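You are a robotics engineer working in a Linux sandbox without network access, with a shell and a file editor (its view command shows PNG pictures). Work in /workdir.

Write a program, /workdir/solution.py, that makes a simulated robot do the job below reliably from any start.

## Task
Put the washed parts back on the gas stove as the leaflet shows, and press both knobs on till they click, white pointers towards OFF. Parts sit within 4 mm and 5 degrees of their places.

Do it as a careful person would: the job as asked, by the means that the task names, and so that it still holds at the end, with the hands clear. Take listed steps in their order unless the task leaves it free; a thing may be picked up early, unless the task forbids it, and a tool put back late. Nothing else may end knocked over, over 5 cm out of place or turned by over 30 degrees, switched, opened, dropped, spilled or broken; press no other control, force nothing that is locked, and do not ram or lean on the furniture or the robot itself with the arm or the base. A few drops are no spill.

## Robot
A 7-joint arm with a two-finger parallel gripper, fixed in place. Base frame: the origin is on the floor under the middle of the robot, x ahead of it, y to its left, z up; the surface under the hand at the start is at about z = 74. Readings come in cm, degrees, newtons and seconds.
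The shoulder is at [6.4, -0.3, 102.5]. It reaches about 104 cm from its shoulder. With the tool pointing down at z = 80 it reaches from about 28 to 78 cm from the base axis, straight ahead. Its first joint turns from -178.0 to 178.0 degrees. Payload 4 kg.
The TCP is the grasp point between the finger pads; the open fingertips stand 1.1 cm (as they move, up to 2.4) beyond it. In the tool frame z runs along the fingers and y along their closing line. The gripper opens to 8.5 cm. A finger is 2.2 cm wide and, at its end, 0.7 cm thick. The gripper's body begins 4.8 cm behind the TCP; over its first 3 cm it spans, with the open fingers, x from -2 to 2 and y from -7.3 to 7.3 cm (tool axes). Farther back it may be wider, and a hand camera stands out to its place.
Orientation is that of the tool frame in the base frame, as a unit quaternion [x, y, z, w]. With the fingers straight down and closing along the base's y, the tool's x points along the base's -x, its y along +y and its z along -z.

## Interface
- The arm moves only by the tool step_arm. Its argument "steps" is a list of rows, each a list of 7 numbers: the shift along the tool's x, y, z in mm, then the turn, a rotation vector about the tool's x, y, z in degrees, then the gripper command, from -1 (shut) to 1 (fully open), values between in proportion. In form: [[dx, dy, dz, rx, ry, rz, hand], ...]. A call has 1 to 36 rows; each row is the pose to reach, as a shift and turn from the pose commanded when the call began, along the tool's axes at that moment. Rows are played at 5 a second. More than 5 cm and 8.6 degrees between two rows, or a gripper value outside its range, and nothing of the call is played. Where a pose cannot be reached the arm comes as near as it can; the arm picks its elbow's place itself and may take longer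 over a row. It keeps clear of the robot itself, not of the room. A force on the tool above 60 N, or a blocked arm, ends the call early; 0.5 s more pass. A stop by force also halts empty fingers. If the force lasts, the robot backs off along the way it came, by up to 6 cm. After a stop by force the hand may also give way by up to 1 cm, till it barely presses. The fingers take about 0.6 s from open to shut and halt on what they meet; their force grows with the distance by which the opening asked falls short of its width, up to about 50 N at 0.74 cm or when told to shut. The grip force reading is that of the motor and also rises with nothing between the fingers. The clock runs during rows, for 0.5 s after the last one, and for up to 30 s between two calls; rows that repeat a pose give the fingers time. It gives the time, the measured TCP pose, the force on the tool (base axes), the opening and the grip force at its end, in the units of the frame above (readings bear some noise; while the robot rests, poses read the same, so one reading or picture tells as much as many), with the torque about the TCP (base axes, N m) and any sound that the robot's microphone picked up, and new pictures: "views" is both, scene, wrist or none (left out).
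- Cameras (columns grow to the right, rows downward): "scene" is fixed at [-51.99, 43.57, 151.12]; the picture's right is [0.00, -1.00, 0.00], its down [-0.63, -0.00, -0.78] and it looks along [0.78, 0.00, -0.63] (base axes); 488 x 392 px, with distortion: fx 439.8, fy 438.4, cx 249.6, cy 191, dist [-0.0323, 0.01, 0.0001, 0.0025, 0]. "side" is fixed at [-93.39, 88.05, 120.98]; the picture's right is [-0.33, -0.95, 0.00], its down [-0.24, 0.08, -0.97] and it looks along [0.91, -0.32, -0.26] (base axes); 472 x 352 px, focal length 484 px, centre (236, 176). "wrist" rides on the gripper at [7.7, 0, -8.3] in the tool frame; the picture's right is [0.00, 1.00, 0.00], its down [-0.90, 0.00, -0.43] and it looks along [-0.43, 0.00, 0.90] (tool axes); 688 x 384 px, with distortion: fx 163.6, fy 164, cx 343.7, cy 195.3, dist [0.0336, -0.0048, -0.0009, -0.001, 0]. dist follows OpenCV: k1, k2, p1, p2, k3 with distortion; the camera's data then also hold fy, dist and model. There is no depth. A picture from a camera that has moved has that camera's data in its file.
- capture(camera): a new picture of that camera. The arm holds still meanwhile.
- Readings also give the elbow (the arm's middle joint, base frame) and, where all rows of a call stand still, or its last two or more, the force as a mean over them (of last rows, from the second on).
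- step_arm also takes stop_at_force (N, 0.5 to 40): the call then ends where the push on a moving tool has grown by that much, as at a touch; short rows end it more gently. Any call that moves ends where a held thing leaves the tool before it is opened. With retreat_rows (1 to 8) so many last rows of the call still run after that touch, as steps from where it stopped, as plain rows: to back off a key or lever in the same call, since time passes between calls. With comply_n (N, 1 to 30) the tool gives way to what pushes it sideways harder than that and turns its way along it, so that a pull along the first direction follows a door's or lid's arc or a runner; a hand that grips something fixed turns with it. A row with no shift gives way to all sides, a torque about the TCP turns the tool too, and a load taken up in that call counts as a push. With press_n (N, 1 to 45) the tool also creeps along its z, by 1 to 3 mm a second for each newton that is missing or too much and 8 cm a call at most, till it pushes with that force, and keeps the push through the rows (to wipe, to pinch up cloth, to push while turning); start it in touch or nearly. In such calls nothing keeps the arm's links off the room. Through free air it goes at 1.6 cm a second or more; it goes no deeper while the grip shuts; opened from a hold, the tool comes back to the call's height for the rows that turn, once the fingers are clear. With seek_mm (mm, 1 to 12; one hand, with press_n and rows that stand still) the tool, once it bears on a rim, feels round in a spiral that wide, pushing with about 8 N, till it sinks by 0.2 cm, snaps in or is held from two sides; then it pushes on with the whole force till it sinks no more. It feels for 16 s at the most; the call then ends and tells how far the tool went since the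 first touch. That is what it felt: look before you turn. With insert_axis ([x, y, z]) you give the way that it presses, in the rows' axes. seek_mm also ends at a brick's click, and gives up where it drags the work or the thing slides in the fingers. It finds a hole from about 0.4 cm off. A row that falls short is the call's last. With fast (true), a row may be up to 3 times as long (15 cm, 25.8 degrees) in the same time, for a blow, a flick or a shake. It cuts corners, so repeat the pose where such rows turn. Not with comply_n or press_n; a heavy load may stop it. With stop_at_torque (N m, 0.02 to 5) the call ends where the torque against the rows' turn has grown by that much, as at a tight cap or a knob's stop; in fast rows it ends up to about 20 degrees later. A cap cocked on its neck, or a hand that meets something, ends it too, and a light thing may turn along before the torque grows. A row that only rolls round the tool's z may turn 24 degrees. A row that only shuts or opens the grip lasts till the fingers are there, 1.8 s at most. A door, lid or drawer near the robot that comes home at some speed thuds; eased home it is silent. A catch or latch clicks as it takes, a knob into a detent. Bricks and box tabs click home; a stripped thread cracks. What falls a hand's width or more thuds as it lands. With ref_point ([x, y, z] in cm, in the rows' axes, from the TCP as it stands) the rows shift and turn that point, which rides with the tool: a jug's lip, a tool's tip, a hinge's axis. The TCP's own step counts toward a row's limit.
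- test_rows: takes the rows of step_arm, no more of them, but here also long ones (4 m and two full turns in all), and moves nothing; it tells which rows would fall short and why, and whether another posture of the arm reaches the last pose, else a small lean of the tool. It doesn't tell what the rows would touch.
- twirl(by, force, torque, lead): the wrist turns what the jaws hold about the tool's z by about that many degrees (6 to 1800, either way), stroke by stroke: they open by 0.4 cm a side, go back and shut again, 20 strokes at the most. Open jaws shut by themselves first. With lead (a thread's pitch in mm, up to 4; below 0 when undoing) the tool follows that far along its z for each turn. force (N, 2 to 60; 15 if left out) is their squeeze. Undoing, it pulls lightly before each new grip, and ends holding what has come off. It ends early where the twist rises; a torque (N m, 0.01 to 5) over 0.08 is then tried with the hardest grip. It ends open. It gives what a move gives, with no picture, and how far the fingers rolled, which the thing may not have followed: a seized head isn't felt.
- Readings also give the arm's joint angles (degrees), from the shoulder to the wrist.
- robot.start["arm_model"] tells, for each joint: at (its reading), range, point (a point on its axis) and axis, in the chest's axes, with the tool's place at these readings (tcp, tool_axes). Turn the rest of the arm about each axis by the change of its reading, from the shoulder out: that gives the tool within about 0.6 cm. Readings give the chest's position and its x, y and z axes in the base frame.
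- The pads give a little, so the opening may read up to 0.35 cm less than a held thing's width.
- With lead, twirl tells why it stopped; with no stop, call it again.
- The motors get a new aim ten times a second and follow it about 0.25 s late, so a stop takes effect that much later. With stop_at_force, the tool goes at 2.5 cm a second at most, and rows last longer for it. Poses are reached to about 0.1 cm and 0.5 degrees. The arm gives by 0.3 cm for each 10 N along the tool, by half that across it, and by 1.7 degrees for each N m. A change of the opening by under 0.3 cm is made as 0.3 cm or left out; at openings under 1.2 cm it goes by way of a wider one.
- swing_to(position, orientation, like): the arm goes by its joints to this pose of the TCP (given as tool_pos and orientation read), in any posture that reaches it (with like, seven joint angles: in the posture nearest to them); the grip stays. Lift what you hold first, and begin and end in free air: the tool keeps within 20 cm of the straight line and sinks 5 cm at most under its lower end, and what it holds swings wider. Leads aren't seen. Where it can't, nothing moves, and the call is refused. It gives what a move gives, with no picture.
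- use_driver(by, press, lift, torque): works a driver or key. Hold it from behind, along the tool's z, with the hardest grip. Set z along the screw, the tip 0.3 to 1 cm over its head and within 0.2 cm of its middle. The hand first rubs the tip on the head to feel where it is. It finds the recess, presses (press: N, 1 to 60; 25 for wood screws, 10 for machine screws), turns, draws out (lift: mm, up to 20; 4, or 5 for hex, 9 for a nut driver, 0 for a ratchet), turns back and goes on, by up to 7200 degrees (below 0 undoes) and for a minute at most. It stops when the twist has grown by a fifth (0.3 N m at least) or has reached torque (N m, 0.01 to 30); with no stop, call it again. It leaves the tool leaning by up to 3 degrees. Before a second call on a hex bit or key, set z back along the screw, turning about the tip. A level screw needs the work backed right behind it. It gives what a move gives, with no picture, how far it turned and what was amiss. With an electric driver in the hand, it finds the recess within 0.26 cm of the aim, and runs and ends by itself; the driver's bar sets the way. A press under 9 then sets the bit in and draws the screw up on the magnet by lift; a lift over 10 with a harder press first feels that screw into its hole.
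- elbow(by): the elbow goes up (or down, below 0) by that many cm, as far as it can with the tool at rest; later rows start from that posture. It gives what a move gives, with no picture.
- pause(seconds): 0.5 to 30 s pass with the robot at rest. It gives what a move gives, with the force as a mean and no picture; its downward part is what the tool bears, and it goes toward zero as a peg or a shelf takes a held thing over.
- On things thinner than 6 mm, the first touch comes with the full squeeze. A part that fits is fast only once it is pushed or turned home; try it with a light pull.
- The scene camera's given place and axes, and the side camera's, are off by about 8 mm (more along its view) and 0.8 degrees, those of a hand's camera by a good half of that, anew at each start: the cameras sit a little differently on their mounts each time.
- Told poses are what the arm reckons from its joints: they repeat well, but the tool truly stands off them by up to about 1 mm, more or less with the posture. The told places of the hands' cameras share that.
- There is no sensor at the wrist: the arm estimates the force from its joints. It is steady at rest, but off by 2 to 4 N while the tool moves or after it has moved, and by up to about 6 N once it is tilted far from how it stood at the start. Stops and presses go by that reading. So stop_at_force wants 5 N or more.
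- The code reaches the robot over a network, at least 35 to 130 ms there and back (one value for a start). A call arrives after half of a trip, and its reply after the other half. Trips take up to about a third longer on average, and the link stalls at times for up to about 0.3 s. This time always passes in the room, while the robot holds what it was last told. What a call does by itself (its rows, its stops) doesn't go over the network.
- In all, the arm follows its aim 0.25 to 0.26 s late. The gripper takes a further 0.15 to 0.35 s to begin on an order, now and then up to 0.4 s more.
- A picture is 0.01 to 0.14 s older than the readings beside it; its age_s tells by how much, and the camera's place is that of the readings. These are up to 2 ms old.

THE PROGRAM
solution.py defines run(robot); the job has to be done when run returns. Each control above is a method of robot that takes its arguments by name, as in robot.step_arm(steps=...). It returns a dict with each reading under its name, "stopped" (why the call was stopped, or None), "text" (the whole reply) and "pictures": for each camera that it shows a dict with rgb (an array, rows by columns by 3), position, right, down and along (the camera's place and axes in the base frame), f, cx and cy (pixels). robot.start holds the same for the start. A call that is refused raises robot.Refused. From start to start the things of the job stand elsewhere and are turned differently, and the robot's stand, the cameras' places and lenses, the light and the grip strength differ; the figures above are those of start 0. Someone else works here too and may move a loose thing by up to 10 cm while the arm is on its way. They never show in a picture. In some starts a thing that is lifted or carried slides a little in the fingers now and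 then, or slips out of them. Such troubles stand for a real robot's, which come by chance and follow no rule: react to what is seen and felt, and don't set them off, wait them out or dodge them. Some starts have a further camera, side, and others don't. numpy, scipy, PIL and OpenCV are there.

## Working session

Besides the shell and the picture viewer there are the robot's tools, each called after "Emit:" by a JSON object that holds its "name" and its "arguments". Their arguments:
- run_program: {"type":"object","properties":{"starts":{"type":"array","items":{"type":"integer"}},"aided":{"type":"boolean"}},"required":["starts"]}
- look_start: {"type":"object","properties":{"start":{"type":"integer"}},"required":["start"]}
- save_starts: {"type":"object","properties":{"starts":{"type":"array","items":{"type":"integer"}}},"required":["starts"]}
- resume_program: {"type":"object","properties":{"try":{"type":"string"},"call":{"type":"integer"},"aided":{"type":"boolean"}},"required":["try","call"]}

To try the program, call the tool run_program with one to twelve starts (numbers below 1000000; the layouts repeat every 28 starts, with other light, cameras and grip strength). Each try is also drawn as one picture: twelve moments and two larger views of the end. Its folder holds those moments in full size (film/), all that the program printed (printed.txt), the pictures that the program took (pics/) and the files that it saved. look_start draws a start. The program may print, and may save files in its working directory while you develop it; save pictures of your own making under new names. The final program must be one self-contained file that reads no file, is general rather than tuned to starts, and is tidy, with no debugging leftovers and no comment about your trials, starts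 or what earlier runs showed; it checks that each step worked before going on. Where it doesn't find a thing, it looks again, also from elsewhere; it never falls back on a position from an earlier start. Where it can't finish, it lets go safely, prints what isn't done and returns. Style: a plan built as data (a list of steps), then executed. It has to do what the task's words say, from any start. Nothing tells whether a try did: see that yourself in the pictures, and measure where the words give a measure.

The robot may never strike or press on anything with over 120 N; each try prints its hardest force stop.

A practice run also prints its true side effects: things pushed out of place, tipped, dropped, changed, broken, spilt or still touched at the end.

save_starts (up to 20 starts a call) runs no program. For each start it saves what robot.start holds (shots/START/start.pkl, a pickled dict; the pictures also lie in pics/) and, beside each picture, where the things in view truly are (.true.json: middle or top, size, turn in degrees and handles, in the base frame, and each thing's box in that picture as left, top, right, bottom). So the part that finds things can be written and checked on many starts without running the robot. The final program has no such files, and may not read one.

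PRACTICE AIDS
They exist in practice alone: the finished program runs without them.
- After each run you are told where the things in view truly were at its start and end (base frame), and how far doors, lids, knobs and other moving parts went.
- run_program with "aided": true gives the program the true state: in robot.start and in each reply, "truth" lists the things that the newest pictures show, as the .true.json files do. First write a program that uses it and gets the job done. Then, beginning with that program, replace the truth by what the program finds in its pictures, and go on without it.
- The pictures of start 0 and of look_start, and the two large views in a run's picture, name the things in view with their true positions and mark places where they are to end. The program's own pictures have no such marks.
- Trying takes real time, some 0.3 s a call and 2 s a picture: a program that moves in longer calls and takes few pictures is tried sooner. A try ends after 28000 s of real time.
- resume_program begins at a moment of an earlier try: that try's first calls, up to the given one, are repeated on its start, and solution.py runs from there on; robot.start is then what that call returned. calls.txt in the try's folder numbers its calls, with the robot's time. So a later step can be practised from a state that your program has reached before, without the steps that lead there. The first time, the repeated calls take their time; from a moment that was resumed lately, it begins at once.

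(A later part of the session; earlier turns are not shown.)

Emit:
{"name": "run_program", "arguments": {"starts": [9,10,11,12,13,14,15,16], "aided": true}}

```text
start 9: the program ran to its end; ended at 797 s after 484 calls; force stops 0; side effects: none; picture: runs/013_start9/film.png
truly, at the start (base frame, cm): gas stove middle [71.8, 5.5, 78.8], turned -87.0 degrees; large drip tray middle [59.9, -28.8, 74.8], turned 4.0 degrees; large burner cup middle [49.8, 11.9, 75.2], turned -101.0 degrees; large brass burner ring middle [49.6, 0.2, 74.9], turned -6.0 degrees; large burner cap middle [50.5, 33.4, 74.8], turned 70.0 degrees; large pan support middle [81.6, 42.4, 77.4], turned -83.0 degrees; small drip tray middle [48.7, 54.5, 74.8], turned 159.0 degrees; small burner cup middle [49.0, -17.6, 75.2], turned -7.0 degrees; small brass burner ring middle [47.5, 20.1, 74.9], turned 172.0 degrees; small burner cap middle [64.8, -42.4, 74.8], turned -179.0 degrees; small pan support middle [80.7, -33.1, 77.4], turned -60.0 degrees; stove knob middle [61.5, 39.8, 75.1], turned 115.0 degrees; stove knob middle [47.4, -44.0, 75.1], turned -29.0 degrees
truly, at the end (base frame, cm): gas stove middle [71.8, 5.5, 78.8], turned -87.0 degrees; large drip tray middle [71.8, 19.0, 82.6], turned 37.0 degrees; large burner cup middle [72.0, 19.1, 83.8], turned -98.0 degrees; large brass burner ring middle [72.0, 19.0, 85.3], turned 12.0 degrees; large burner cap middle [72.1, 19.0, 86.3], turned 73.0 degrees; large pan support middle [72.0, 19.1, 85.2], turned -87.0 degrees; small drip tray middle [73.4, -7.9, 82.6], turned 102.0 degrees; small burner cup middle [73.5, -7.8, 83.8], turned 31.0 degrees; small brass burner ring middle [73.5, -7.9, 85.3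], turned 145.0 degrees; small burner cap middle [73.5, -7.9, 86.3], turned -147.0 degrees; small pan support middle [73.4, -7.8, 85.2], turned 4.0 degrees; stove knob middle [60.6, 9.1, 83.0], turned -86.0 degrees; stove knob middle [61.1, 0.7, 83.0], turned -85.0 degrees
right burner cup: it slipped out of the fingers
right knob: it does not lie on its seat
All parts are back on the stove.

start 10: the program ran to its end; ended at 950 s after 548 calls; force stops 0; side effects: none; picture: runs/013_start10/film.png
truly, at the start (base frame, cm): gas stove middle [53.7, 39.3, 78.8], turned -45.0 degrees; large drip tray middle [57.6, -1.8, 74.8], turned 52.0 degrees; large burner cup middle [34.9, 29.3, 75.2], turned -134.0 degrees; large brass burner ring middle [44.1, 12.1, 74.9], turned -40.0 degrees; large burner cap middle [19.9, 35.1, 74.8], turned 81.0 degrees; large pan support middle [28.0, 68.2, 77.4], turned 65.0 degrees; small drip tray middle [15.4, 51.6, 74.8], turned -45.0 degrees; small burner cup middle [35.4, 15.2, 75.2], turned -58.0 degrees; small brass burner ring middle [28.5, 20.8, 74.9], turned -47.0 degrees; small burner cap middle [68.5, -10.1, 74.8], turned 110.0 degrees; small pan support middle [83.1, 13.8, 77.4], turned -44.0 degrees; stove knob middle [3.1, 67.2, 75.1], turned -169.0 degrees; stove knob middle [83.0, -4.0, 75.1], turned -89.0 degrees
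truly, at the end (base frame, cm): gas stove middle [53.7, 39.3, 78.8], turned -45.0 degrees; large drip tray middle [44.9, 49.5, 82.6], turned 80.0 degrees; large burner cup middle [44.7, 49.5, 83.8], turned -134.0 degrees; large brass burner ring middle [44.7, 49.4, 85.3], turned -10.0 degrees; large burner cap middle [44.7, 49.4, 86.3], turned 66.0 degrees; large pan support middle [44.8, 49.5, 85.2], turned 46.0 degrees; small drip tray middle [63.9, 30.4, 82.6], turned -73.0 degrees; small burner cup middle [63.9, 30.4, 83.8], turned 11.0 degrees; small brass burner ring middle [63.9, 30.4, 85.3], turned -62.0 degrees; small burner cap middle [64.0, 30.4, 86.3], turned 163.0 degrees; small pan support middle [64.0, 30.5, 85.2], turned -45.0 degrees; stove knob middle [43.0, 34.4, 83.0], turned -44.0 degrees; stove knob middle [49.0, 28.5, 83.0], turned -45.0 degrees
right burner cup: it slipped out of the fingers
right burner cap: it slipped out of the fingers
right burner cap: it slipped out of the fingers
left knob: it slipped out of the fingers
All parts are back on the stove.

start 11: the program ran to its end; ended at 1025 s after 598 calls; force stops 0; side effects: none; picture: runs/013_start11/film.png
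truly, at the start (base frame, cm): gas stove middle [50.6, 50.8, 78.8], turned -46.0 degrees; large drip tray middle [65.0, 13.2, 74.8], turned 113.0 degrees; large burner cup middle [29.1, 34.2, 75.2], turned 126.0 degrees; large brass burner ring middle [41.3, 24.6, 74.9], turned 127.0 degrees; large burner cap middle [-0.3, 73.3, 74.8], turned -31.0 degrees; large pan support middle [27.7, 82.2, 77.4], turned -67.0 degrees; small drip tray middle [11.8, 60.0, 74.8], turned -46.0 degrees; small burner cup middle [33.7, 28.4, 75.2], turned 130.0 degrees; small brass burner ring middle [25.9, 43.6, 74.9], turned -174.0 degrees; small burner cap middle [49.2, 17.7, 74.8], turned 45.0 degrees; small pan support middle [79.8, 25.2, 77.4], turned -43.0 degrees; stove knob middle [8.1, 81.3, 75.1], turned 85.0 degrees; stove knob middle [74.9, -1.4, 75.1], turned 42.0 degrees
truly, at the end (base frame, cm): gas stove middle [50.6, 50.8, 78.8], turned -46.0 degrees; large drip tray middle [42.0, 61.1, 82.6], turned 142.0 degrees; large burner cup middle [41.9, 61.3, 83.8], turned -161.0 degrees; large brass burner ring middle [42.0, 61.2, 85.3], turned -144.0 degrees; large burner cap middle [42.0, 61.2, 86.3], turned -63.0 degrees; large pan support middle [42.0, 61.2, 85.2], turned -136.0 degrees; small drip tray middle [60.6, 41.6, 82.6], turned -78.0 degrees; small burner cup middle [60.7, 41.6, 83.8], turned 127.0 degrees; small brass burner ring middle [60.8, 41.7, 85.3], turned 155.0 degrees; small burner cap middle [60.8, 41.8, 86.3], turned 59.0 degrees; small pan support middle [60.7, 41.6, 85.2], turned -47.0 degrees; stove knob middle [39.8, 46.2, 83.0], turned -47.0 degrees; stove knob middle [45.6, 40.2, 83.0], turned -44.0 degrees
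right burner cup: it is no longer where it was seen
left knob: the arm was held up on its way
left knob: the arm was held up on its way
left knob: the arm was held up on its way
left knob: the arm was held up on its way
All parts are back on the stove.

start 12: the program ran to its end; ended at 354 s after 215 calls; force stops 0; side effects: none; picture: runs/013_start12/film.png
truly, at the start (base frame, cm): gas stove middle [46.6, 47.3, 78.8], turned -51.0 degrees; large drip tray middle [57.4, 7.2, 74.8], turned -52.0 degrees; large burner cup middle [26.9, 32.4, 75.2], turned -45.0 degrees; large brass burner ring middle [38.1, 21.0, 74.9], turned -38.0 degrees; large burner cap middle [13.2, 48.0, 74.8], turned -35.0 degrees; large pan support middle [23.8, 85.5, 77.4], turned 87.0 degrees; small drip tray middle [2.4, 69.8, 74.8], turned -123.0 degrees; small burner cup middle [32.6, 27.2, 75.2], turned -44.0 degrees; small brass burner ring middle [20.7, 41.4, 74.9], turned 148.0 degrees; small burner cap middle [45.4, 14.8, 74.8], turned -108.0 degrees; small pan support middle [84.4, 26.6, 77.4], turned 32.0 degrees; stove knob middle [16.0, 63.4, 75.1], turned 55.0 degrees; stove knob middle [78.4, 7.7, 75.1], turned 137.0 degrees
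truly, at the end (base frame, cm): gas stove middle [46.6, 47.3, 78.8], turned -51.0 degrees; large drip tray middle [39.0, 58.3, 82.6], turned -13.0 degrees; large burner cup middle [38.9, 58.5, 83.8], turned -51.0 degrees; large brass burner ring middle [38.5, 27.7, 74.9], turned -43.0 degrees; large burner cap middle [13.2, 48.0, 74.8], turned -35.0 degrees; large pan support middle [23.8, 85.5, 77.4], turned 87.0 degrees; small drip tray middle [55.9, 37.3, 82.6], turned -174.0 degrees; small burner cup middle [56.0, 37.4, 83.8], turned -79.0 degrees; small brass burner ring middle [20.7, 41.4, 74.9], turned 148.0 degrees; small burner cap middle [45.4, 14.8, 74.8], turned -108.0 degrees; small pan support middle [84.4, 26.6, 77.4], turned 32.0 degrees; stove knob middle [16.0, 63.4, 75.1], turned 55.0 degrees; stove knob middle [78.4, 7.7, 75.1], turned 137.0 degrees
left brass ring: it is no longer where it was seen
left brass ring: it is no longer where it was seen
left brass ring: it is no longer where it was seen
left brass ring: it is no longer where it was seen
left brass ring: it is no longer where it was seen
left brass ring: it is no longer where it was seen
left brass ring: it is no longer where it was seen
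left brass ring: it is no longer where it was seen
left brass ring: it is no longer where it was seen
left brass ring: it is no longer where it was seen
left brass ring: it is no longer where it was seen
left brass ring: it is no longer where it was seen
Stopped: the left brass ring could not be fitted. Not done: left brass ring, right brass ring, left burner cap, right burner cap, left pan support, right pan support, left knob, right knob.

start 13: the program ran to its end; ended at 676 s after 409 calls; force stops 0; side effects: none; picture: runs/013_start13/film.png
truly, at the start (base frame, cm): gas stove middle [65.0, 4.0, 78.8], turned -94.0 degrees; large drip tray middle [40.0, -34.2, 74.8], turned 145.0 degrees; large burner cup middle [38.6, 9.6, 75.2], turned -92.0 degrees; large brass burner ring middle [42.5, -7.4, 74.9], turned -91.0 degrees; large burner cap middle [38.1, 30.8, 74.8], turned -97.0 degrees; large pan support middle [64.6, 46.4, 77.4], turned -3.0 degrees; small drip tray middle [40.9, 44.5, 74.8], turned -8.0 degrees; small burner cup middle [34.4, 1.3, 75.2], turned -17.0 degrees; small brass burner ring middle [36.9, 19.3, 74.9], turned 121.0 degrees; small burner cap middle [43.2, -16.2, 74.8], turned 51.0 degrees; small pan support middle [66.8, -41.4, 77.4], turned -15.0 degrees; stove knob middle [52.2, 60.7, 75.1], turned -26.0 degrees; stove knob middle [53.6, -46.3, 75.1], turned -2.0 degrees
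truly, at the end (base frame, cm): gas stove middle [65.0, 4.0, 78.8], turned -94.0 degrees; large drip tray middle [66.9, 17.4, 82.6], turned -175.0 degrees; large burner cup middle [66.8, 17.4, 83.8], turned -96.0 degrees; large brass burner ring middle [66.8, 17.4, 85.3], turned -62.0 degrees; large burner cap middle [66.9, 17.4, 86.3], turned -131.0 degrees; large pan support middle [66.8, 17.5, 85.2], turned -4.0 degrees; small drip tray middle [65.0, -9.5, 82.6], turned -58.0 degrees; small burner cup middle [65.1, -9.5, 83.8], turned -19.0 degrees; small brass burner ring middle [65.1, -9.6, 85.3], turned 87.0 degrees; small burner cap middle [65.1, -9.5, 86.3], turned 62.0 degrees; small pan support middle [65.0, -9.6, 85.2], turned -4.0 degrees; stove knob middle [54.4, 8.9, 83.0], turned -94.0 degrees; stove knob middle [53.8, 0.5, 83.0], turned -93.0 degrees
right knob: it is no longer where it was seen
All parts are back on the stove.

start 14: the program ran to its end; ended at 759 s after 451 calls; force stops 0; side effects: none; picture: runs/013_start14/film.png
truly, at the start (base frame, cm): gas stove middle [44.8, 41.2, 78.8], turned -45.0 degrees; large drip tray middle [57.8, 3.8, 74.8], turned -44.0 degrees; large burner cup middle [27.2, 28.2, 75.2], turned 148.0 degrees; large brass burner ring middle [38.2, 13.1, 74.9], turned -50.0 degrees; large burner cap middle [16.6, 42.1, 74.8], turned -47.0 degrees; large pan support middle [29.8, 78.2, 77.4], turned 61.0 degrees; small drip tray middle [4.7, 51.6, 74.8], turned -33.0 degrees; small burner cup middle [30.7, 18.6, 75.2], turned -56.0 degrees; small brass burner ring middle [22.0, 34.6, 74.9], turned -47.0 degrees; small burner cap middle [66.8, -11.8, 74.8], turned -91.0 degrees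; small pan support middle [74.5, 20.3, 77.4], turned -122.0 degrees; stove knob middle [16.5, 62.4, 75.1], turned -2.0 degrees; stove knob middle [48.0, 10.0, 75.1], turned 61.0 degrees
truly, at the end (base frame, cm): gas stove middle [44.8, 41.3, 78.8], turned -45.0 degrees; large drip tray middle [35.8, 51.3, 82.6], turned 3.0 degrees; large burner cup middle [35.9, 51.4, 83.8], turned 133.0 degrees; large brass burner ring middle [35.9, 51.3, 85.3], turned -6.0 degrees; large burner cap middle [35.8, 51.3, 86.3], turned -45.0 degrees; large pan support middle [35.9, 51.5, 85.2], turned 46.0 degrees; small drip tray middle [55.2, 32.4, 82.6], turned -109.0 degrees; small burner cup middle [55.1, 32.4, 83.8], turned -52.0 degrees; small brass burner ring middle [55.1, 32.4, 85.3], turned -76.0 degrees; small burner cap middle [55.2, 32.5, 86.3], turned -46.0 degrees; small pan support middle [55.1, 32.4, 85.2], turned -134.0 degrees; stove knob middle [40.1, 30.5, 83.0], turned -44.0 degrees; stove knob middle [34.2, 36.4, 83.0], turned -43.0 degrees
right drip tray: it is no longer where it was seen
left knob: it does not lie on its seat
All parts are back on the stove.

start 15: the program ran to its end; ended at 1017 s after 555 calls; force stops 0; side effects: none; picture: runs/013_start15/film.png
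truly, at the start (base frame, cm): gas stove middle [48.2, 54.1, 78.8], turned -45.0 degrees; large drip tray middle [56.3, 9.0, 74.8], turned 148.0 degrees; large burner cup middle [27.2, 38.6, 75.2], turned 50.0 degrees; large brass burner ring middle [46.3, 27.0, 74.9], turned -49.0 degrees; large burner cap middle [14.4, 51.1, 74.8], turned -48.0 degrees; large pan support middle [26.1, 85.1, 77.4], turned -27.0 degrees; small drip tray middle [11.1, 66.4, 74.8], turned -107.0 degrees; small burner cup middle [38.1, 31.5, 75.2], turned 63.0 degrees; small brass burner ring middle [24.7, 47.5, 74.9], turned -130.0 degrees; small burner cap middle [43.9, 17.5, 74.8], turned -76.0 degrees; small pan support middle [71.1, 27.2, 77.4], turned -45.0 degrees; stove knob middle [8.5, 81.5, 75.1], turned 125.0 degrees; stove knob middle [76.4, 14.3, 75.1], turned 90.0 degrees
truly, at the end (base frame, cm): gas stove middle [48.2, 54.1, 78.8], turned -45.0 degrees; large drip tray middle [39.2, 64.1, 82.6], turned 164.0 degrees; large burner cup middle [39.3, 64.2, 83.8], turned 137.0 degrees; large brass burner ring middle [39.3, 64.2, 85.3], turned -49.0 degrees; large burner cap middle [39.2, 64.3, 86.3], turned -62.0 degrees; large pan support middle [39.2, 64.1, 85.2], turned -44.0 degrees; small drip tray middle [58.5, 45.1, 82.6], turned -148.0 degrees; small burner cup middle [58.5, 45.3, 83.8], turned 64.0 degrees; small brass burner ring middle [58.4, 45.3, 85.3], turned -158.0 degrees; small burner cap middle [58.4, 45.3, 86.3], turned 31.0 degrees; small pan support middle [58.6, 45.3, 85.2], turned -44.0 degrees; stove knob middle [37.5, 49.3, 83.0], turned -46.0 degrees; stove knob middle [43.5, 43.4, 83.0], turned -42.0 degrees
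left burner cup: it slipped out of the fingers
left pan support: it slipped out of the fingers
left knob: it slipped out of the fingers
All parts are back on the stove.

start 16: the program ran to its end; ended at 632 s after 398 calls; force stops 0; side effects: none; picture: runs/013_start16/film.png
truly, at the start (base frame, cm): gas stove middle [52.4, 51.5, 78.8], turned -45.0 degrees; large drip tray middle [54.1, 16.4, 74.8], turned -44.0 degrees; large burner cup middle [13.5, 53.7, 75.2], turned -47.0 degrees; large brass burner ring middle [43.1, 25.2, 74.9], turned 150.0 degrees; large burner cap middle [21.1, 45.9, 74.8], turned 157.0 degrees; large pan support middle [22.3, 71.0, 77.4], turned -48.0 degrees; small drip tray middle [7.3, 81.1, 74.8], turned -129.0 degrees; small burner cup middle [33.6, 29.1, 75.2], turned -45.0 degrees; small brass burner ring middle [31.9, 39.1, 74.9], turned 79.0 degrees; small burner cap middle [66.6, 23.5, 74.8], turned -16.0 degrees; small pan support middle [83.9, 14.5, 77.4], turned -26.0 degrees; stove knob middle [2.0, 63.2, 75.1], turned 56.0 degrees; stove knob middle [66.0, 12.0, 75.1], turned -2.0 degrees
truly, at the end (base frame, cm): gas stove middle [52.4, 51.5, 78.8], turned -45.0 degrees; large drip tray middle [43.4, 61.6, 82.6], turned -31.0 degrees; large burner cup middle [43.4, 61.7, 83.8], turned -62.0 degrees; large brass burner ring middle [43.4, 61.7, 85.3], turned -134.0 degrees; large burner cap middle [43.3, 61.6, 86.3], turned 112.0 degrees; large pan support middle [43.4, 61.8, 85.2], turned -44.0 degrees; small drip tray middle [62.6, 42.8, 82.6], turned 142.0 degrees; small burner cup middle [62.7, 42.7, 83.8], turned 45.0 degrees; small brass burner ring middle [62.7, 42.8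, 85.3], turned 94.0 degrees; small burner cap middle [62.7, 42.8, 86.3], turned 43.0 degrees; small pan support middle [62.7, 42.7, 85.2], turned 46.0 degrees; stove knob middle [47.7, 40.8, 83.0], turned -45.0 degrees; stove knob middle [41.7, 46.7, 83.0], turned -45.0 degrees
All parts are back on the stove.
```

```bash
cd /workdir; echo "### 12"; sed -n '/== left brass ring/,$p' runs/013_start12/log.txt | head -14 | cut -c1-250; echo "### 11"; sed -n '/== left knob/,/== right knob/p' runs/013_start11/log.txt | cut -c1-260 | head -40
```

```text
### 12
== left brass ring t=252.1 joints [29.7, 39.4, -0.8, 76.5, 0.3, 64.0, -0.2]
  v49 scan [('large ring', 1.14), ('small cap', 1.01), ('small ring', 0.98)]
  v50 take large ring score 0.10 moved [-0.18 -0.07  0.  ] [0. 0. 0.] | before err [-0.34 -6.68  0.04] tilt 0.0/0 yaw 0.0 | after err [-0.53 -6.71  0.04] tilt 0.0/0 yaw 0.0
left brass ring: it is no longer where it was seen
  v51 scan [('large ring', 1.11), ('small cap', 1.02), ('small ring', 1.0)]
  v52 scan [('large ring', 1.13), ('small ring', 1.02), ('small cap', 1.01)]
  v53 take large ring score 0.37 moved [-0.05  0.02 -0.  ] [0. 0. 0.] | before err [0.08 0.05 0.04] tilt 0.0/0 yaw 0.0 | after err [ 0.06 -0.    0.04] tilt 0.0/0 yaw 0.0
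left brass ring: it is no longer where it was seen
  v54 scan [('large ring', 1.13), ('small ring', 1.03), ('small cap', 1.01)]
  v55 take large ring score 0.35 moved [-0.11  0.02  0.  ] [0. 0. 0.] | before err [0.06 0.06 0.04] tilt 0.0/0 yaw 0.0 | after err [-0.01 -0.02  0.04] tilt 0.0/0 yaw 0.0
left brass ring: it is no longer where it was seen
  v56 scan [('large ring', 1.15), ('small ring', 1.03), ('small cap', 1.01)]
  v57 take large ring score 0.35 moved [-0.09  0.01 -0.  ] [0. 0. 0.] | before err [0.07 0.07 0.04] tilt 0.0/0 yaw 0.0 | after err [0.   0.01 0.04] tilt 0.0/0 yaw 0.0
left brass ring: it is no longer where it was seen
### 11
== left knob t=555.4 joints [33.6, 46.5, 5.6, 56.7, -4.4, 76.9, 2.3]
  v104 scan [('knob', 1.22)]
  v105 take knob score 0.67 moved [0.05 0.03 0.02] [ 0.04  0.   -0.09] | before err [-0.05 -0.01 -0.02] tilt 0.0/0 yaw 0.1 | after err [-0.05  0.05 -0.02] tilt 0.0/0 yaw 0.2
  grip w 3.29 f 48.7 tilt 156
  v106 measure_held knob score 0.63 moved [-0.15  0.02  0.17] [-0.11  0.52 -0.07] | before err [-0.08 -0.   -0.03] tilt 0.0/0 yaw 0.2 | after err [-0.03 -0.07 -0.25] tilt 0.5/0 yaw 0.3
  pointer err [-0.08 -0.   -0.03] tilt 0.0/0 yaw -6.4 -6.6
  v107 measure_held knob score 0.46 moved [-0.16 -0.01  0.14] [ 0.1   1.6  -0.09] | before err [-0.   -0.03  0.01] tilt 0.3/0 yaw -6.3 | after err [-0.12 -0.01 -0.19] tilt 1.9/0 yaw -6.1
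  pointer err [-0.   -0.03  0.01] tilt 0.3/0 yaw -1.2 5.0
  follow feel {'stop_at_force': 7} stopped=stopped in row 14: the force on the tool changed by as much as was ask short [0.05 0.   0.72] F [-0.6, 1.5, 3.2] w 3.29 t 589.5 {}
  grip w 0.0 f 36.0 tilt 156
  follow feel {'stop_at_force': 7} stopped=stopped in row 10: the force on the tool changed by as much as was ask short [-0.04  0.05  0.62] F [0.4, -0.4, 2.1] w 0.0 t 600.2 {}
  follow press {'press_n': 18, 'insert_axis': [-0.003961698253314825, 0.0005436841195265552, 0.9999920046453012]} stopped= short [ 0.01  0.02 -0.02] F [-2.7, -4.6, 17.3] w 0.0 t 602.3 {'mean force': [-2.36, -4.2, 15.75]}
  follow press {'press_n': 30, 'insert_axis': [-0.0014371635708017934, 0.004233536082000276, 0.9999900058166146]} stopped= short [ 0.    0.02 -0.03] F [-5.2, -8.0, 29.5] w 0.0 t 605.4 {'mean force': [-4.83, -7.54, 27.59]}
  follow press {'press_n': 45, 'insert_axis': [-0.0034180004697252114, 0.00450536436184832, 0.9999840093545278]} stopped= short [-0.03 -0.03 -0.12] F [-8.1, -12.4, 44.7] w 0.0 t 608.5 {'mean force': [-7.41, -11.18, 40.18], 'heard': 'snap'}
  follow move {} stopped= short [ 0.06 -0.03 -1.7 ] F [0.7, -1.0, 2.5] w 0.0 t 610.5 {}
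left knob: the arm was held up on its way
  SEARCH v113 66s -> (array([ -4.17, -11.91,   1.1 ]), 'err [-0.01 -0.09 -0.17] tilt 0.0/0 yaw 1.9')
  v114 take knob score 0.55 moved [-0.07 -0.01  0.  ] [ 0.   -0.    0.58] | before err [-0.01 -0.09 -0.17] tilt 0.0/0 yaw 1.9 | after err [-0.06 -0.14 -0.17] tilt 0.0/0 yaw 1.3
  grip w 3.31 f 48.2 tilt 180
  follow move {} stopped= short [-0.04  0.06  0.05] F [0.2, -0.6, 0.8] w 3.12 t 673.0 {'heard': 'pop'}
  v115 measure_held knob score 0.54 moved [0.24 0.   0.85] [0.28 1.42 0.05] | before err [-0.21 -0.18  0.78] tilt 0.2/0 yaw 1.3 | after err [-0.08 -0.02 -0.07] tilt 1.3/0 yaw 1.2
  pointer err [-0.08 -0.02 -0.07] tilt 1.3/0 yaw 0.5 -0.7
  v116 measure_held knob score 0.61 moved [-0.02  0.01  0.12] [0.06 1.47 0.15] | before err [-0.13 -0.04 -0.1 ] tilt 0.3/1 yaw 1.1 | after err [-0.15 -0.09 -0.22] tilt 1.8/1 yaw 0.9
  pointer err [-0.13 -0.04 -0.1 ] tilt 0.3/1 yaw 1.1 -0.0
  follow feel {'stop_at_force': 7} stopped=stopped in row 14: the force on the tool changed by as much as was ask short [-0.   -0.04  0.72] F [-0.3, -1.3, 2.5] w 3.12 t 680.1 {}
  grip w 0.0 f 39.8 tilt 179
  follow feel {'stop_at_force': 7} stopped=stopped in row 8: the force on the tool changed by as much as was aske short [0.05 0.04 0.59] F [0.9, -0.6, 1.9] w 0.0 t 687.8 {}
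  follow press {'press_n': 18, 'insert_axis': [-0.0035987215646546005, 0.0026515844066055828, 0.9999900091017084]} stopped= short [ 0.01  0.02 -0.02] F [-2.7, -3.7, 18.5] w 0.0 t 690.0 {'mean force': [-2.11, -3.48, 15.79]}
  follow press {'press_n': 30, 'insert_axis': [-0.0026515844066055828, -0.0035987215646546005, 0.9999900091017084]} stopped= short [ 0.01  0.01 -0.02] F [-5.0, -6.8, 29.4] w 0.0 t 693.0 {'mean force': [-4.61, -6.32, 27.45]}
  follow press {'press_n': 45, 'insert_axis': [-0.0026515844066055828, -0.0035987215646546005, 0.9999900091017084]} stopped= short [-0.04 -0.06 -0.1 ] F [-8.9, -12.6, 45.0] w 0.0 t 696.1 {'mean force': [-7.87, -10.96, 40.32], 'heard': 'snap'}
  follow move {} stopped= short [ 0.04  0.01 -1.76] F [1.8, -0.8, 1.1] w 0.0 t 698.2 {}
left knob: the arm was held up on its way
  SEARCH v122 58s -> (array([ -4.19, -11.91,   1.1 ]), 'err [-0.03  0.03 -0.17] tilt 0.0/0 yaw -0.6')
  v123 take knob score 0.55 moved [-0.12  0.03  0.  ] [-0.    0.   -0.45] | before err [-0.03  0.03 -0.17] tilt 0.0/0 yaw -0.6 | after err [-0.08 -0.08 -0.17] tilt 0.0/0 yaw -0.1
  grip w 3.31 f 48.8 tilt 180
  follow move {} stopped= short [-0.01 -0.01 -0.08] F [2.0, -1.1, 2.0] w 3.12 t 754.8 {'heard': 'pop'}
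  v124 measure_held knob score 0.56 moved [0.29 0.01 0.78] [ 0.15  1.48 -0.01] | before err [-0.19 -0.29  0.75] tilt 0.0/0 yaw 0.9 | after err [-0.02 -0.09 -0.03] tilt 1.5/0 yaw 0.9
  pointer err [-0.02 -0.09 -0.03] tilt 1.5/0 yaw 0.1 -0.7
  v125 measure_held knob score 0.61 moved [-0.05 -0.01  0.1 ] [0.18 0.12 0.03] | before err [-0.06 -0.04 -0.11] tilt 0.4/2 yaw 0.6 | after err [-0.09 -0.08 -0.2 ] tilt 0.4/2 yaw 0.6
  pointer err [-0.06 -0.04 -0.11] tilt 0.4/2 yaw 0.3 -0.3
```

```bash
cd /workdir; echo "### 9"; sed -n '/== right knob/,$p' runs/013_start9/log.txt | cut -c1-230; echo "### 15"; sed -n '/== right knob/,$p' runs/013_start15/log.txt | cut -c1-230;  grep "DROP\|SEARCH\|SET DOWN" runs/013_start*/log.txt | cut -c10-200
```

```text
### 9
== right knob t=638.1 joints [1.9, 31.7, 0.1, 92.7, -0.2, 55.5, 0.5]
  v106 scan [('knob', 1.22)]
  v107 take knob score 0.65 moved [-0.02 -0.03 -0.  ] [ 0.   -0.    1.02] | before err [ 0.04 -0.04 -0.  ] tilt 0.0/0 yaw 1.1 | after err [ 0.02 -0.01 -0.  ] tilt 0.0/0 yaw 0.0
  grip w 3.32 f 46.7 tilt 180
  v108 measure_held knob score 0.59 moved [-0.08  0.05  0.15] [ 0.13  0.32 -0.04] | before err [-0.01  0.03 -0.03] tilt 0.0/0 yaw 0.0 | after err [-0.09 -0.02 -0.18] tilt 0.3/0 yaw 0.1
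  pointer err [-0.01  0.03 -0.03] tilt 0.0/0 yaw -4.4 -4.4
  v109 measure_held knob score 0.50 moved [-0.2   0.02  0.23] [ 0.23  1.23 -0.26] | before err [ 0.07 -0.04 -0.04] tilt 0.1/0 yaw -4.4 | after err [-0.08  0.12 -0.27] tilt 1.2/0 yaw -4.1
  pointer err [-0.08  0.12 -0.27] tilt 1.2/0 yaw -2.0 2.2
  follow feel {'stop_at_force': 7} stopped=stopped in row 9: the force on the tool changed by as much as was aske short [-0.01 -0.    1.48] F [0.7, -0.4, 0.8] w 3.32 t 670.7 {}
  v110 measure_held knob score 0.55 moved [-0.03 -0.02  0.04] [ 0.16 -1.41 -0.14] | before err [-0.15  0.21 -0.22] tilt 0.4/1 yaw -1.7 | after err [-0.14  0.22 -0.26] tilt 1.0/1 yaw -1.6
  pointer err [-0.14  0.22 -0.26] tilt 1.0/1 yaw -2.3 -0.7
  follow feel {'stop_at_force': 7} stopped=stopped in row 10: the force on the tool changed by as much as was ask short [-0.05  0.14  1.13] F [-1.9, 2.4, -0.8] w 3.32 t 677.4 {}
  grip w 0.0 f 34.5 tilt 179
  follow feel {'stop_at_force': 7} stopped=stopped in row 8: the force on the tool changed by as much as was aske short [0.04 0.01 0.6 ] F [-0.4, 0.8, 2.4] w 0.0 t 687.5 {}
  follow press {'press_n': 18, 'insert_axis': [-0.0027442530317390574, -0.005338382812288888, 0.999981985209857]} stopped= short [ 0.02  0.   -0.03] F [-3.8, 1.2, 17.6] w 0.0 t 689.6 {'mean force': [-3.48, 1.34, 15.79]}
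  follow press {'press_n': 30, 'insert_axis': [-0.002694230823121544, -0.0008647159848354436, 0.9999959966852552]} stopped= short [-0.05  0.05 -0.12] F [-8.3, 1.0, 29.4] w 0.0 t 692.8 {'mean force': [-7.75, 1.03, 27.13], 'heard': 
  v113 check knob score 0.53 moved [-0.03  0.03 -0.08] [-0.95 -1.11 -2.42] | before err [ 0.    0.02 -0.  ] tilt 0.0/0 yaw -4.9 | after err [-0.01  0.01  0.08] tilt 1.5/0 yaw -2.5
  pointer err [-0.01  0.01  0.08] tilt 1.5/0 yaw -0.4 2.1
right knob: it does not lie on its seat
  SEARCH v119 58s -> (array([  4.22, -11.89,   1.1 ]), 'err [-0.02  0.01 -0.15] tilt 0.0/0 yaw -1.2')
  v120 take knob score 0.56 moved [-0.13  0.01  0.  ] [-0.01 -0.01 -1.89] | before err [-0.02  0.01 -0.15] tilt 0.0/0 yaw -1.2 | after err [-0.15 -0.02 -0.15] tilt 0.0/0 yaw 0.7
  grip w 3.36 f 46.7 tilt 180
  follow move {} stopped= short [ 0.01 -0.05  0.04] F [-0.2, -1.0, 0.2] w 3.36 t 760.5 {'heard': 'pop'}
  v121 measure_held knob score 0.64 moved [-0.04 -0.01  0.13] [0.21 0.92 0.08] | before err [-0.14 -0.07 -0.11] tilt 0.2/1 yaw 0.7 | after err [-0.2  -0.08 -0.25] tilt 0.8/1 yaw 0.7
  pointer err [-0.14 -0.07 -0.11] tilt 0.2/1 yaw -0.9 -1.6
  v122 measure_held knob score 0.64 moved [-0.11 -0.01  0.14] [ 0.02  0.28 -0.25] | before err [-0.17 -0.07 -0.2 ] tilt 0.2/1 yaw -1.0 | after err [-0.28 -0.08 -0.34] tilt 0.4/1 yaw -0.8
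  pointer err [-0.17 -0.07 -0.2 ] tilt 0.2/1 yaw -1.0 -0.0
  follow feel {'stop_at_force': 7} stopped=stopped in row 16: the force on the tool changed by as much as was ask short [-0.1  -0.01  0.59] F [-0.8, -2.1, 0.1] w 3.36 t 769.2 {}
  grip w 0.0 f 37.3 tilt 180
  follow feel {'stop_at_force': 7} stopped=stopped in row 9: the force on the tool changed by as much as was aske short [ 0.05 -0.    0.6 ] F [-1.5, 0.0, 0.1] w 0.0 t 779.3 {}
  follow press {'press_n': 18, 'insert_axis': [0.003820210111556136, 0.004172229472620995, 0.9999839991199516]} stopped= short [ 0.02 -0.02 -0.03] F [-6.1, -1.0, 17.6] w 0.0 t 781.5 {'mean force': [-6.22, -0.58, 15.66]}
  follow press {'press_n': 30, 'insert_axis': [0.0, 0.0, 0.9999999999999998]} stopped= short [-0.07  0.   -0.11] F [-11.3, -0.3, 30.1] w 0.0 t 784.7 {'mean force': [-10.25, -0.56, 27.48], 'heard': 'snap'}
  v125 check knob score 0.55 moved [-0.02  0.04 -0.03] [-0.78 -0.29 -1.59] | before err [ 0.    0.02 -0.  ] tilt 0.0/0 yaw -1.9 | after err [-0.01 -0.    0.03] tilt 0.8/0 yaw -0.3
  pointer err [-0.01 -0.    0.03] tilt 0.8/0 yaw -0.4 -0.1
All parts are back on the stove.
### 15
== right knob t=943.9 joints [45.9, 35.6, -7.0, 86.1, 4.8, 58.4, -3.8]
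  v142 scan [('knob', 1.17)]
  v143 take knob score 0.60 moved [-0.04 -0.05  0.01] [-0.04  0.   -0.27] | before err [-0.02  0.03 -0.09] tilt 0.0/0 yaw 0.4 | after err [-0.06 -0.02 -0.09] tilt 0.0/0 yaw 0.6
  grip w 3.29 f 40.0 tilt 172
  v144 measure_held knob score 0.62 moved [0.03 0.02 0.08] [0.01 1.29 0.01] | before err [-0.02 -0.01 -0.03] tilt 0.0/0 yaw 0.6 | after err [ 0.   -0.01 -0.12] tilt 1.3/0 yaw 0.6
  pointer err [-0.02 -0.01 -0.03] tilt 0.0/0 yaw -1.3 -2.0
  v145 measure_held knob score 0.57 moved [-0.18  0.01  0.26] [0.1  0.93 0.09] | before err [-0.06  0.06 -0.09] tilt 0.0/0 yaw -1.2 | after err [-0.28  0.13 -0.32] tilt 1.0/0 yaw -1.3
  pointer err [-0.28  0.13 -0.32] tilt 1.0/0 yaw -0.0 1.3
  follow feel {'stop_at_force': 7} stopped=stopped in row 8: the force on the tool changed by as much as was aske short [-0.05  0.05  1.49] F [-1.4, 0.5, 2.7] w 3.29 t 976.9 {}
  v146 measure_held knob score 0.59 moved [-0.09 -0.    0.1 ] [ 0.01 -0.3   0.16] | before err [-0.25  0.11 -0.3 ] tilt 0.4/1 yaw 0.1 | after err [-0.34  0.15 -0.38] tilt 0.3/1 yaw -0.0
  pointer err [-0.34  0.15 -0.38] tilt 0.3/1 yaw -0.0 0.0
  follow feel {'stop_at_force': 7} stopped=stopped in row 9: the force on the tool changed by as much as was aske short [-0.01  0.    1.53] F [-0.7, 0.7, 1.8] w 3.29 t 981.3 {}
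  follow press {'press_n': 10, 'insert_axis': [0.14666827945326535, 0.0003658759680468318, 0.989185666059206], 'seek_mm': 4} stopped=stopped in row 8: it sank and bears again, or is held from two sides;  short [-0.4   0.15 -1.06] 
  grip w 0.0 f 30.3 tilt 171
  follow feel {'stop_at_force': 7} stopped=stopped in row 9: the force on the tool changed by as much as was aske short [0.04 0.03 0.65] F [-0.5, 0.0, 1.6] w 0.0 t 998.1 {}
  follow press {'press_n': 18, 'insert_axis': [0.007428473681736019, -0.0035831932033367113, 0.9999659886742284]} stopped= short [ 0.05  0.03 -0.03] F [-2.5, -3.7, 18.3] w 0.0 t 1000.2 {'mean force': [-2.07, -3.13, 15.93]}
  follow press {'press_n': 30, 'insert_axis': [0.0023648229583895196, 0.0015525402840188387, 0.9999959986075153]} stopped= short [ 0.01 -0.04 -0.14] F [-4.3, -6.9, 30.3] w 0.0 t 1003.3 {'mean force': [-4.24, -6.1, 27.08], 'heard':
  v149 check knob score 0.54 moved [-0.04 -0.02 -0.06] [-0.84 -1.43 -0.7 ] | before err [-0.01 -0.04 -0.09] tilt 0.0/0 yaw -2.6 | after err [-0.04 -0.03 -0.03] tilt 1.7/0 yaw -1.9
  pointer err [-0.04 -0.03 -0.03] tilt 1.7/0 yaw 0.3 2.1
All parts are back on the stove.
start10/log.txt:  DROP at tool [  3.99 -30.89   6.76] stopped in row 5: th w 1.35 t 235.9
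start10/log.txt:  SEARCH v50 93s -> (array([  8.89, -32.61,  -6.55]), 'err [ 0.    0.01 -0.02] tilt 180.0/180 yaw 0.0')
start10/log.txt:  SET DOWN at [ 30.65 -23.68  -6.  ] tilt 65
start10/log.txt:  SEARCH v58 82s -> (array([ 29.26, -24.56,  -6.55]), 'err [-0.05  0.01 -0.02] tilt 0.0/0 yaw 0.0')
start10/log.txt:  DROP at tool [ 45.21 -25.56   5.48] stopped in row 4: th w 3.08 t 544.3
start10/log.txt:  SEARCH v94 44s -> (array([ 43.91, -19.59,  -6.95]), 'err [-0.04  0.04 -0.02] tilt 0.0/0 yaw 0.0')
start10/log.txt:  DROP at tool [ 33.95 -10.27   9.59] stopped in row 13: t w 0.0 t 599.0
start10/log.txt:  SEARCH v102 58s -> (array([ 27.3 , -10.35,  -6.95]), 'err [-0.05  0.09 -0.02] tilt 0.0/0 yaw 0.0')
start10/log.txt:  DROP at tool [-55.67 -16.72  -2.31] stopped in row 3: th w 2.15 t 780.5
start10/log.txt:  SEARCH v130 48s -> (array([-54.75, -17.24,  -6.65]), 'err [-0.04 -0.02 -0.02] tilt 0.0/0 yaw 1.2')
start11/log.txt:  SEARCH v113 66s -> (array([ -4.17, -11.91,   1.1 ]), 'err [-0.01 -0.09 -0.17] tilt 0.0/0 yaw 1.9')
start11/log.txt:  SEARCH v122 58s -> (array([ -4.19, -11.91,   1.1 ]), 'err [-0.03  0.03 -0.17] tilt 0.0/0 yaw -0.6')
start11/log.txt:  SEARCH v131 52s -> (array([ -4.17, -11.92,   1.1 ]), 'err [-0.02  0.01 -0.17] tilt 0.0/0 yaw -0.3')
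start11/log.txt:  SEARCH v140 54s -> (array([ -4.18, -11.93,   1.1 ]), 'err [-0.03  0.01 -0.17] tilt 0.0/0 yaw -0.4')
start14/log.txt:  SEARCH v106 79s -> (array([ -4.17, -11.92,   1.1 ]), 'err [-0.08 -0.06 -0.21] tilt 0.0/0 yaw 1.9')
start15/log.txt:  DROP at tool [ -4.05 -26.74  -2.31] stopped in row 3: th w 2.93 t 194.2
start15/log.txt:  SEARCH v42 100s -> (array([ -3.43, -26.01,  -6.55]), 'err [ 0.03  0.04 -0.09] tilt 0.0/0 yaw 0.0')
start15/log.txt:  DROP at tool [-34.9   -1.11  10.86] stopped in row 4: th w 0.0 t 507.8
start15/log.txt:  SEARCH v92 210s -> (array([-36.78,   4.15,  -4.35]), 'err [-0.07  0.03 -0.09] tilt 0.0/0 yaw -0.3')
start15/log.txt:  DROP at tool [-30.54 -15.33   6.8 ] stopped in row 13: t w 0.0 t 701.5
start15/log.txt:  SEARCH v119 46s -> (array([-33.65, -22.16,  -6.65]), 'err [-0.1  -0.01 -0.09] tilt 180.0/180 yaw 99.3')
start15/log.txt:  SET DOWN at [ 35.33 -18.59  -5.95] tilt 95
start15/log.txt:  SEARCH v127 45s -> (array([ 34.54, -19.05,  -6.08]), 'err [-0.03 -0.03 -0.12] tilt 94.3/94 yaw 80.9')
start15/log.txt:  SET DOWN at [-35.97  -8.94  -7.62] tilt 4
start15/log.txt:  SEARCH v135 50s -> (array([-35.84,  -8.47,  -6.65]), 'err [-0.05 -0.02 -0.09] tilt 0.0/0 yaw -2.1')
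start9/log.txt:  DROP at tool [ 21.3  -20.98   6.78] stopped in row 7: th w 3.36 t 238.7
start9/log.txt:  SEARCH v50 84s -> (array([ 33.82, -23.67,  -6.55]), 'err [ 0.03  0.   -0.  ] tilt 0.0/0 yaw 0.0')
start9/log.txt:  SEARCH v119 58s -> (array([  4.22, -11.89,   1.1 ]), 'err [-0.02  0.01 -0.15] tilt 0.0/0 yaw -1.2')
```

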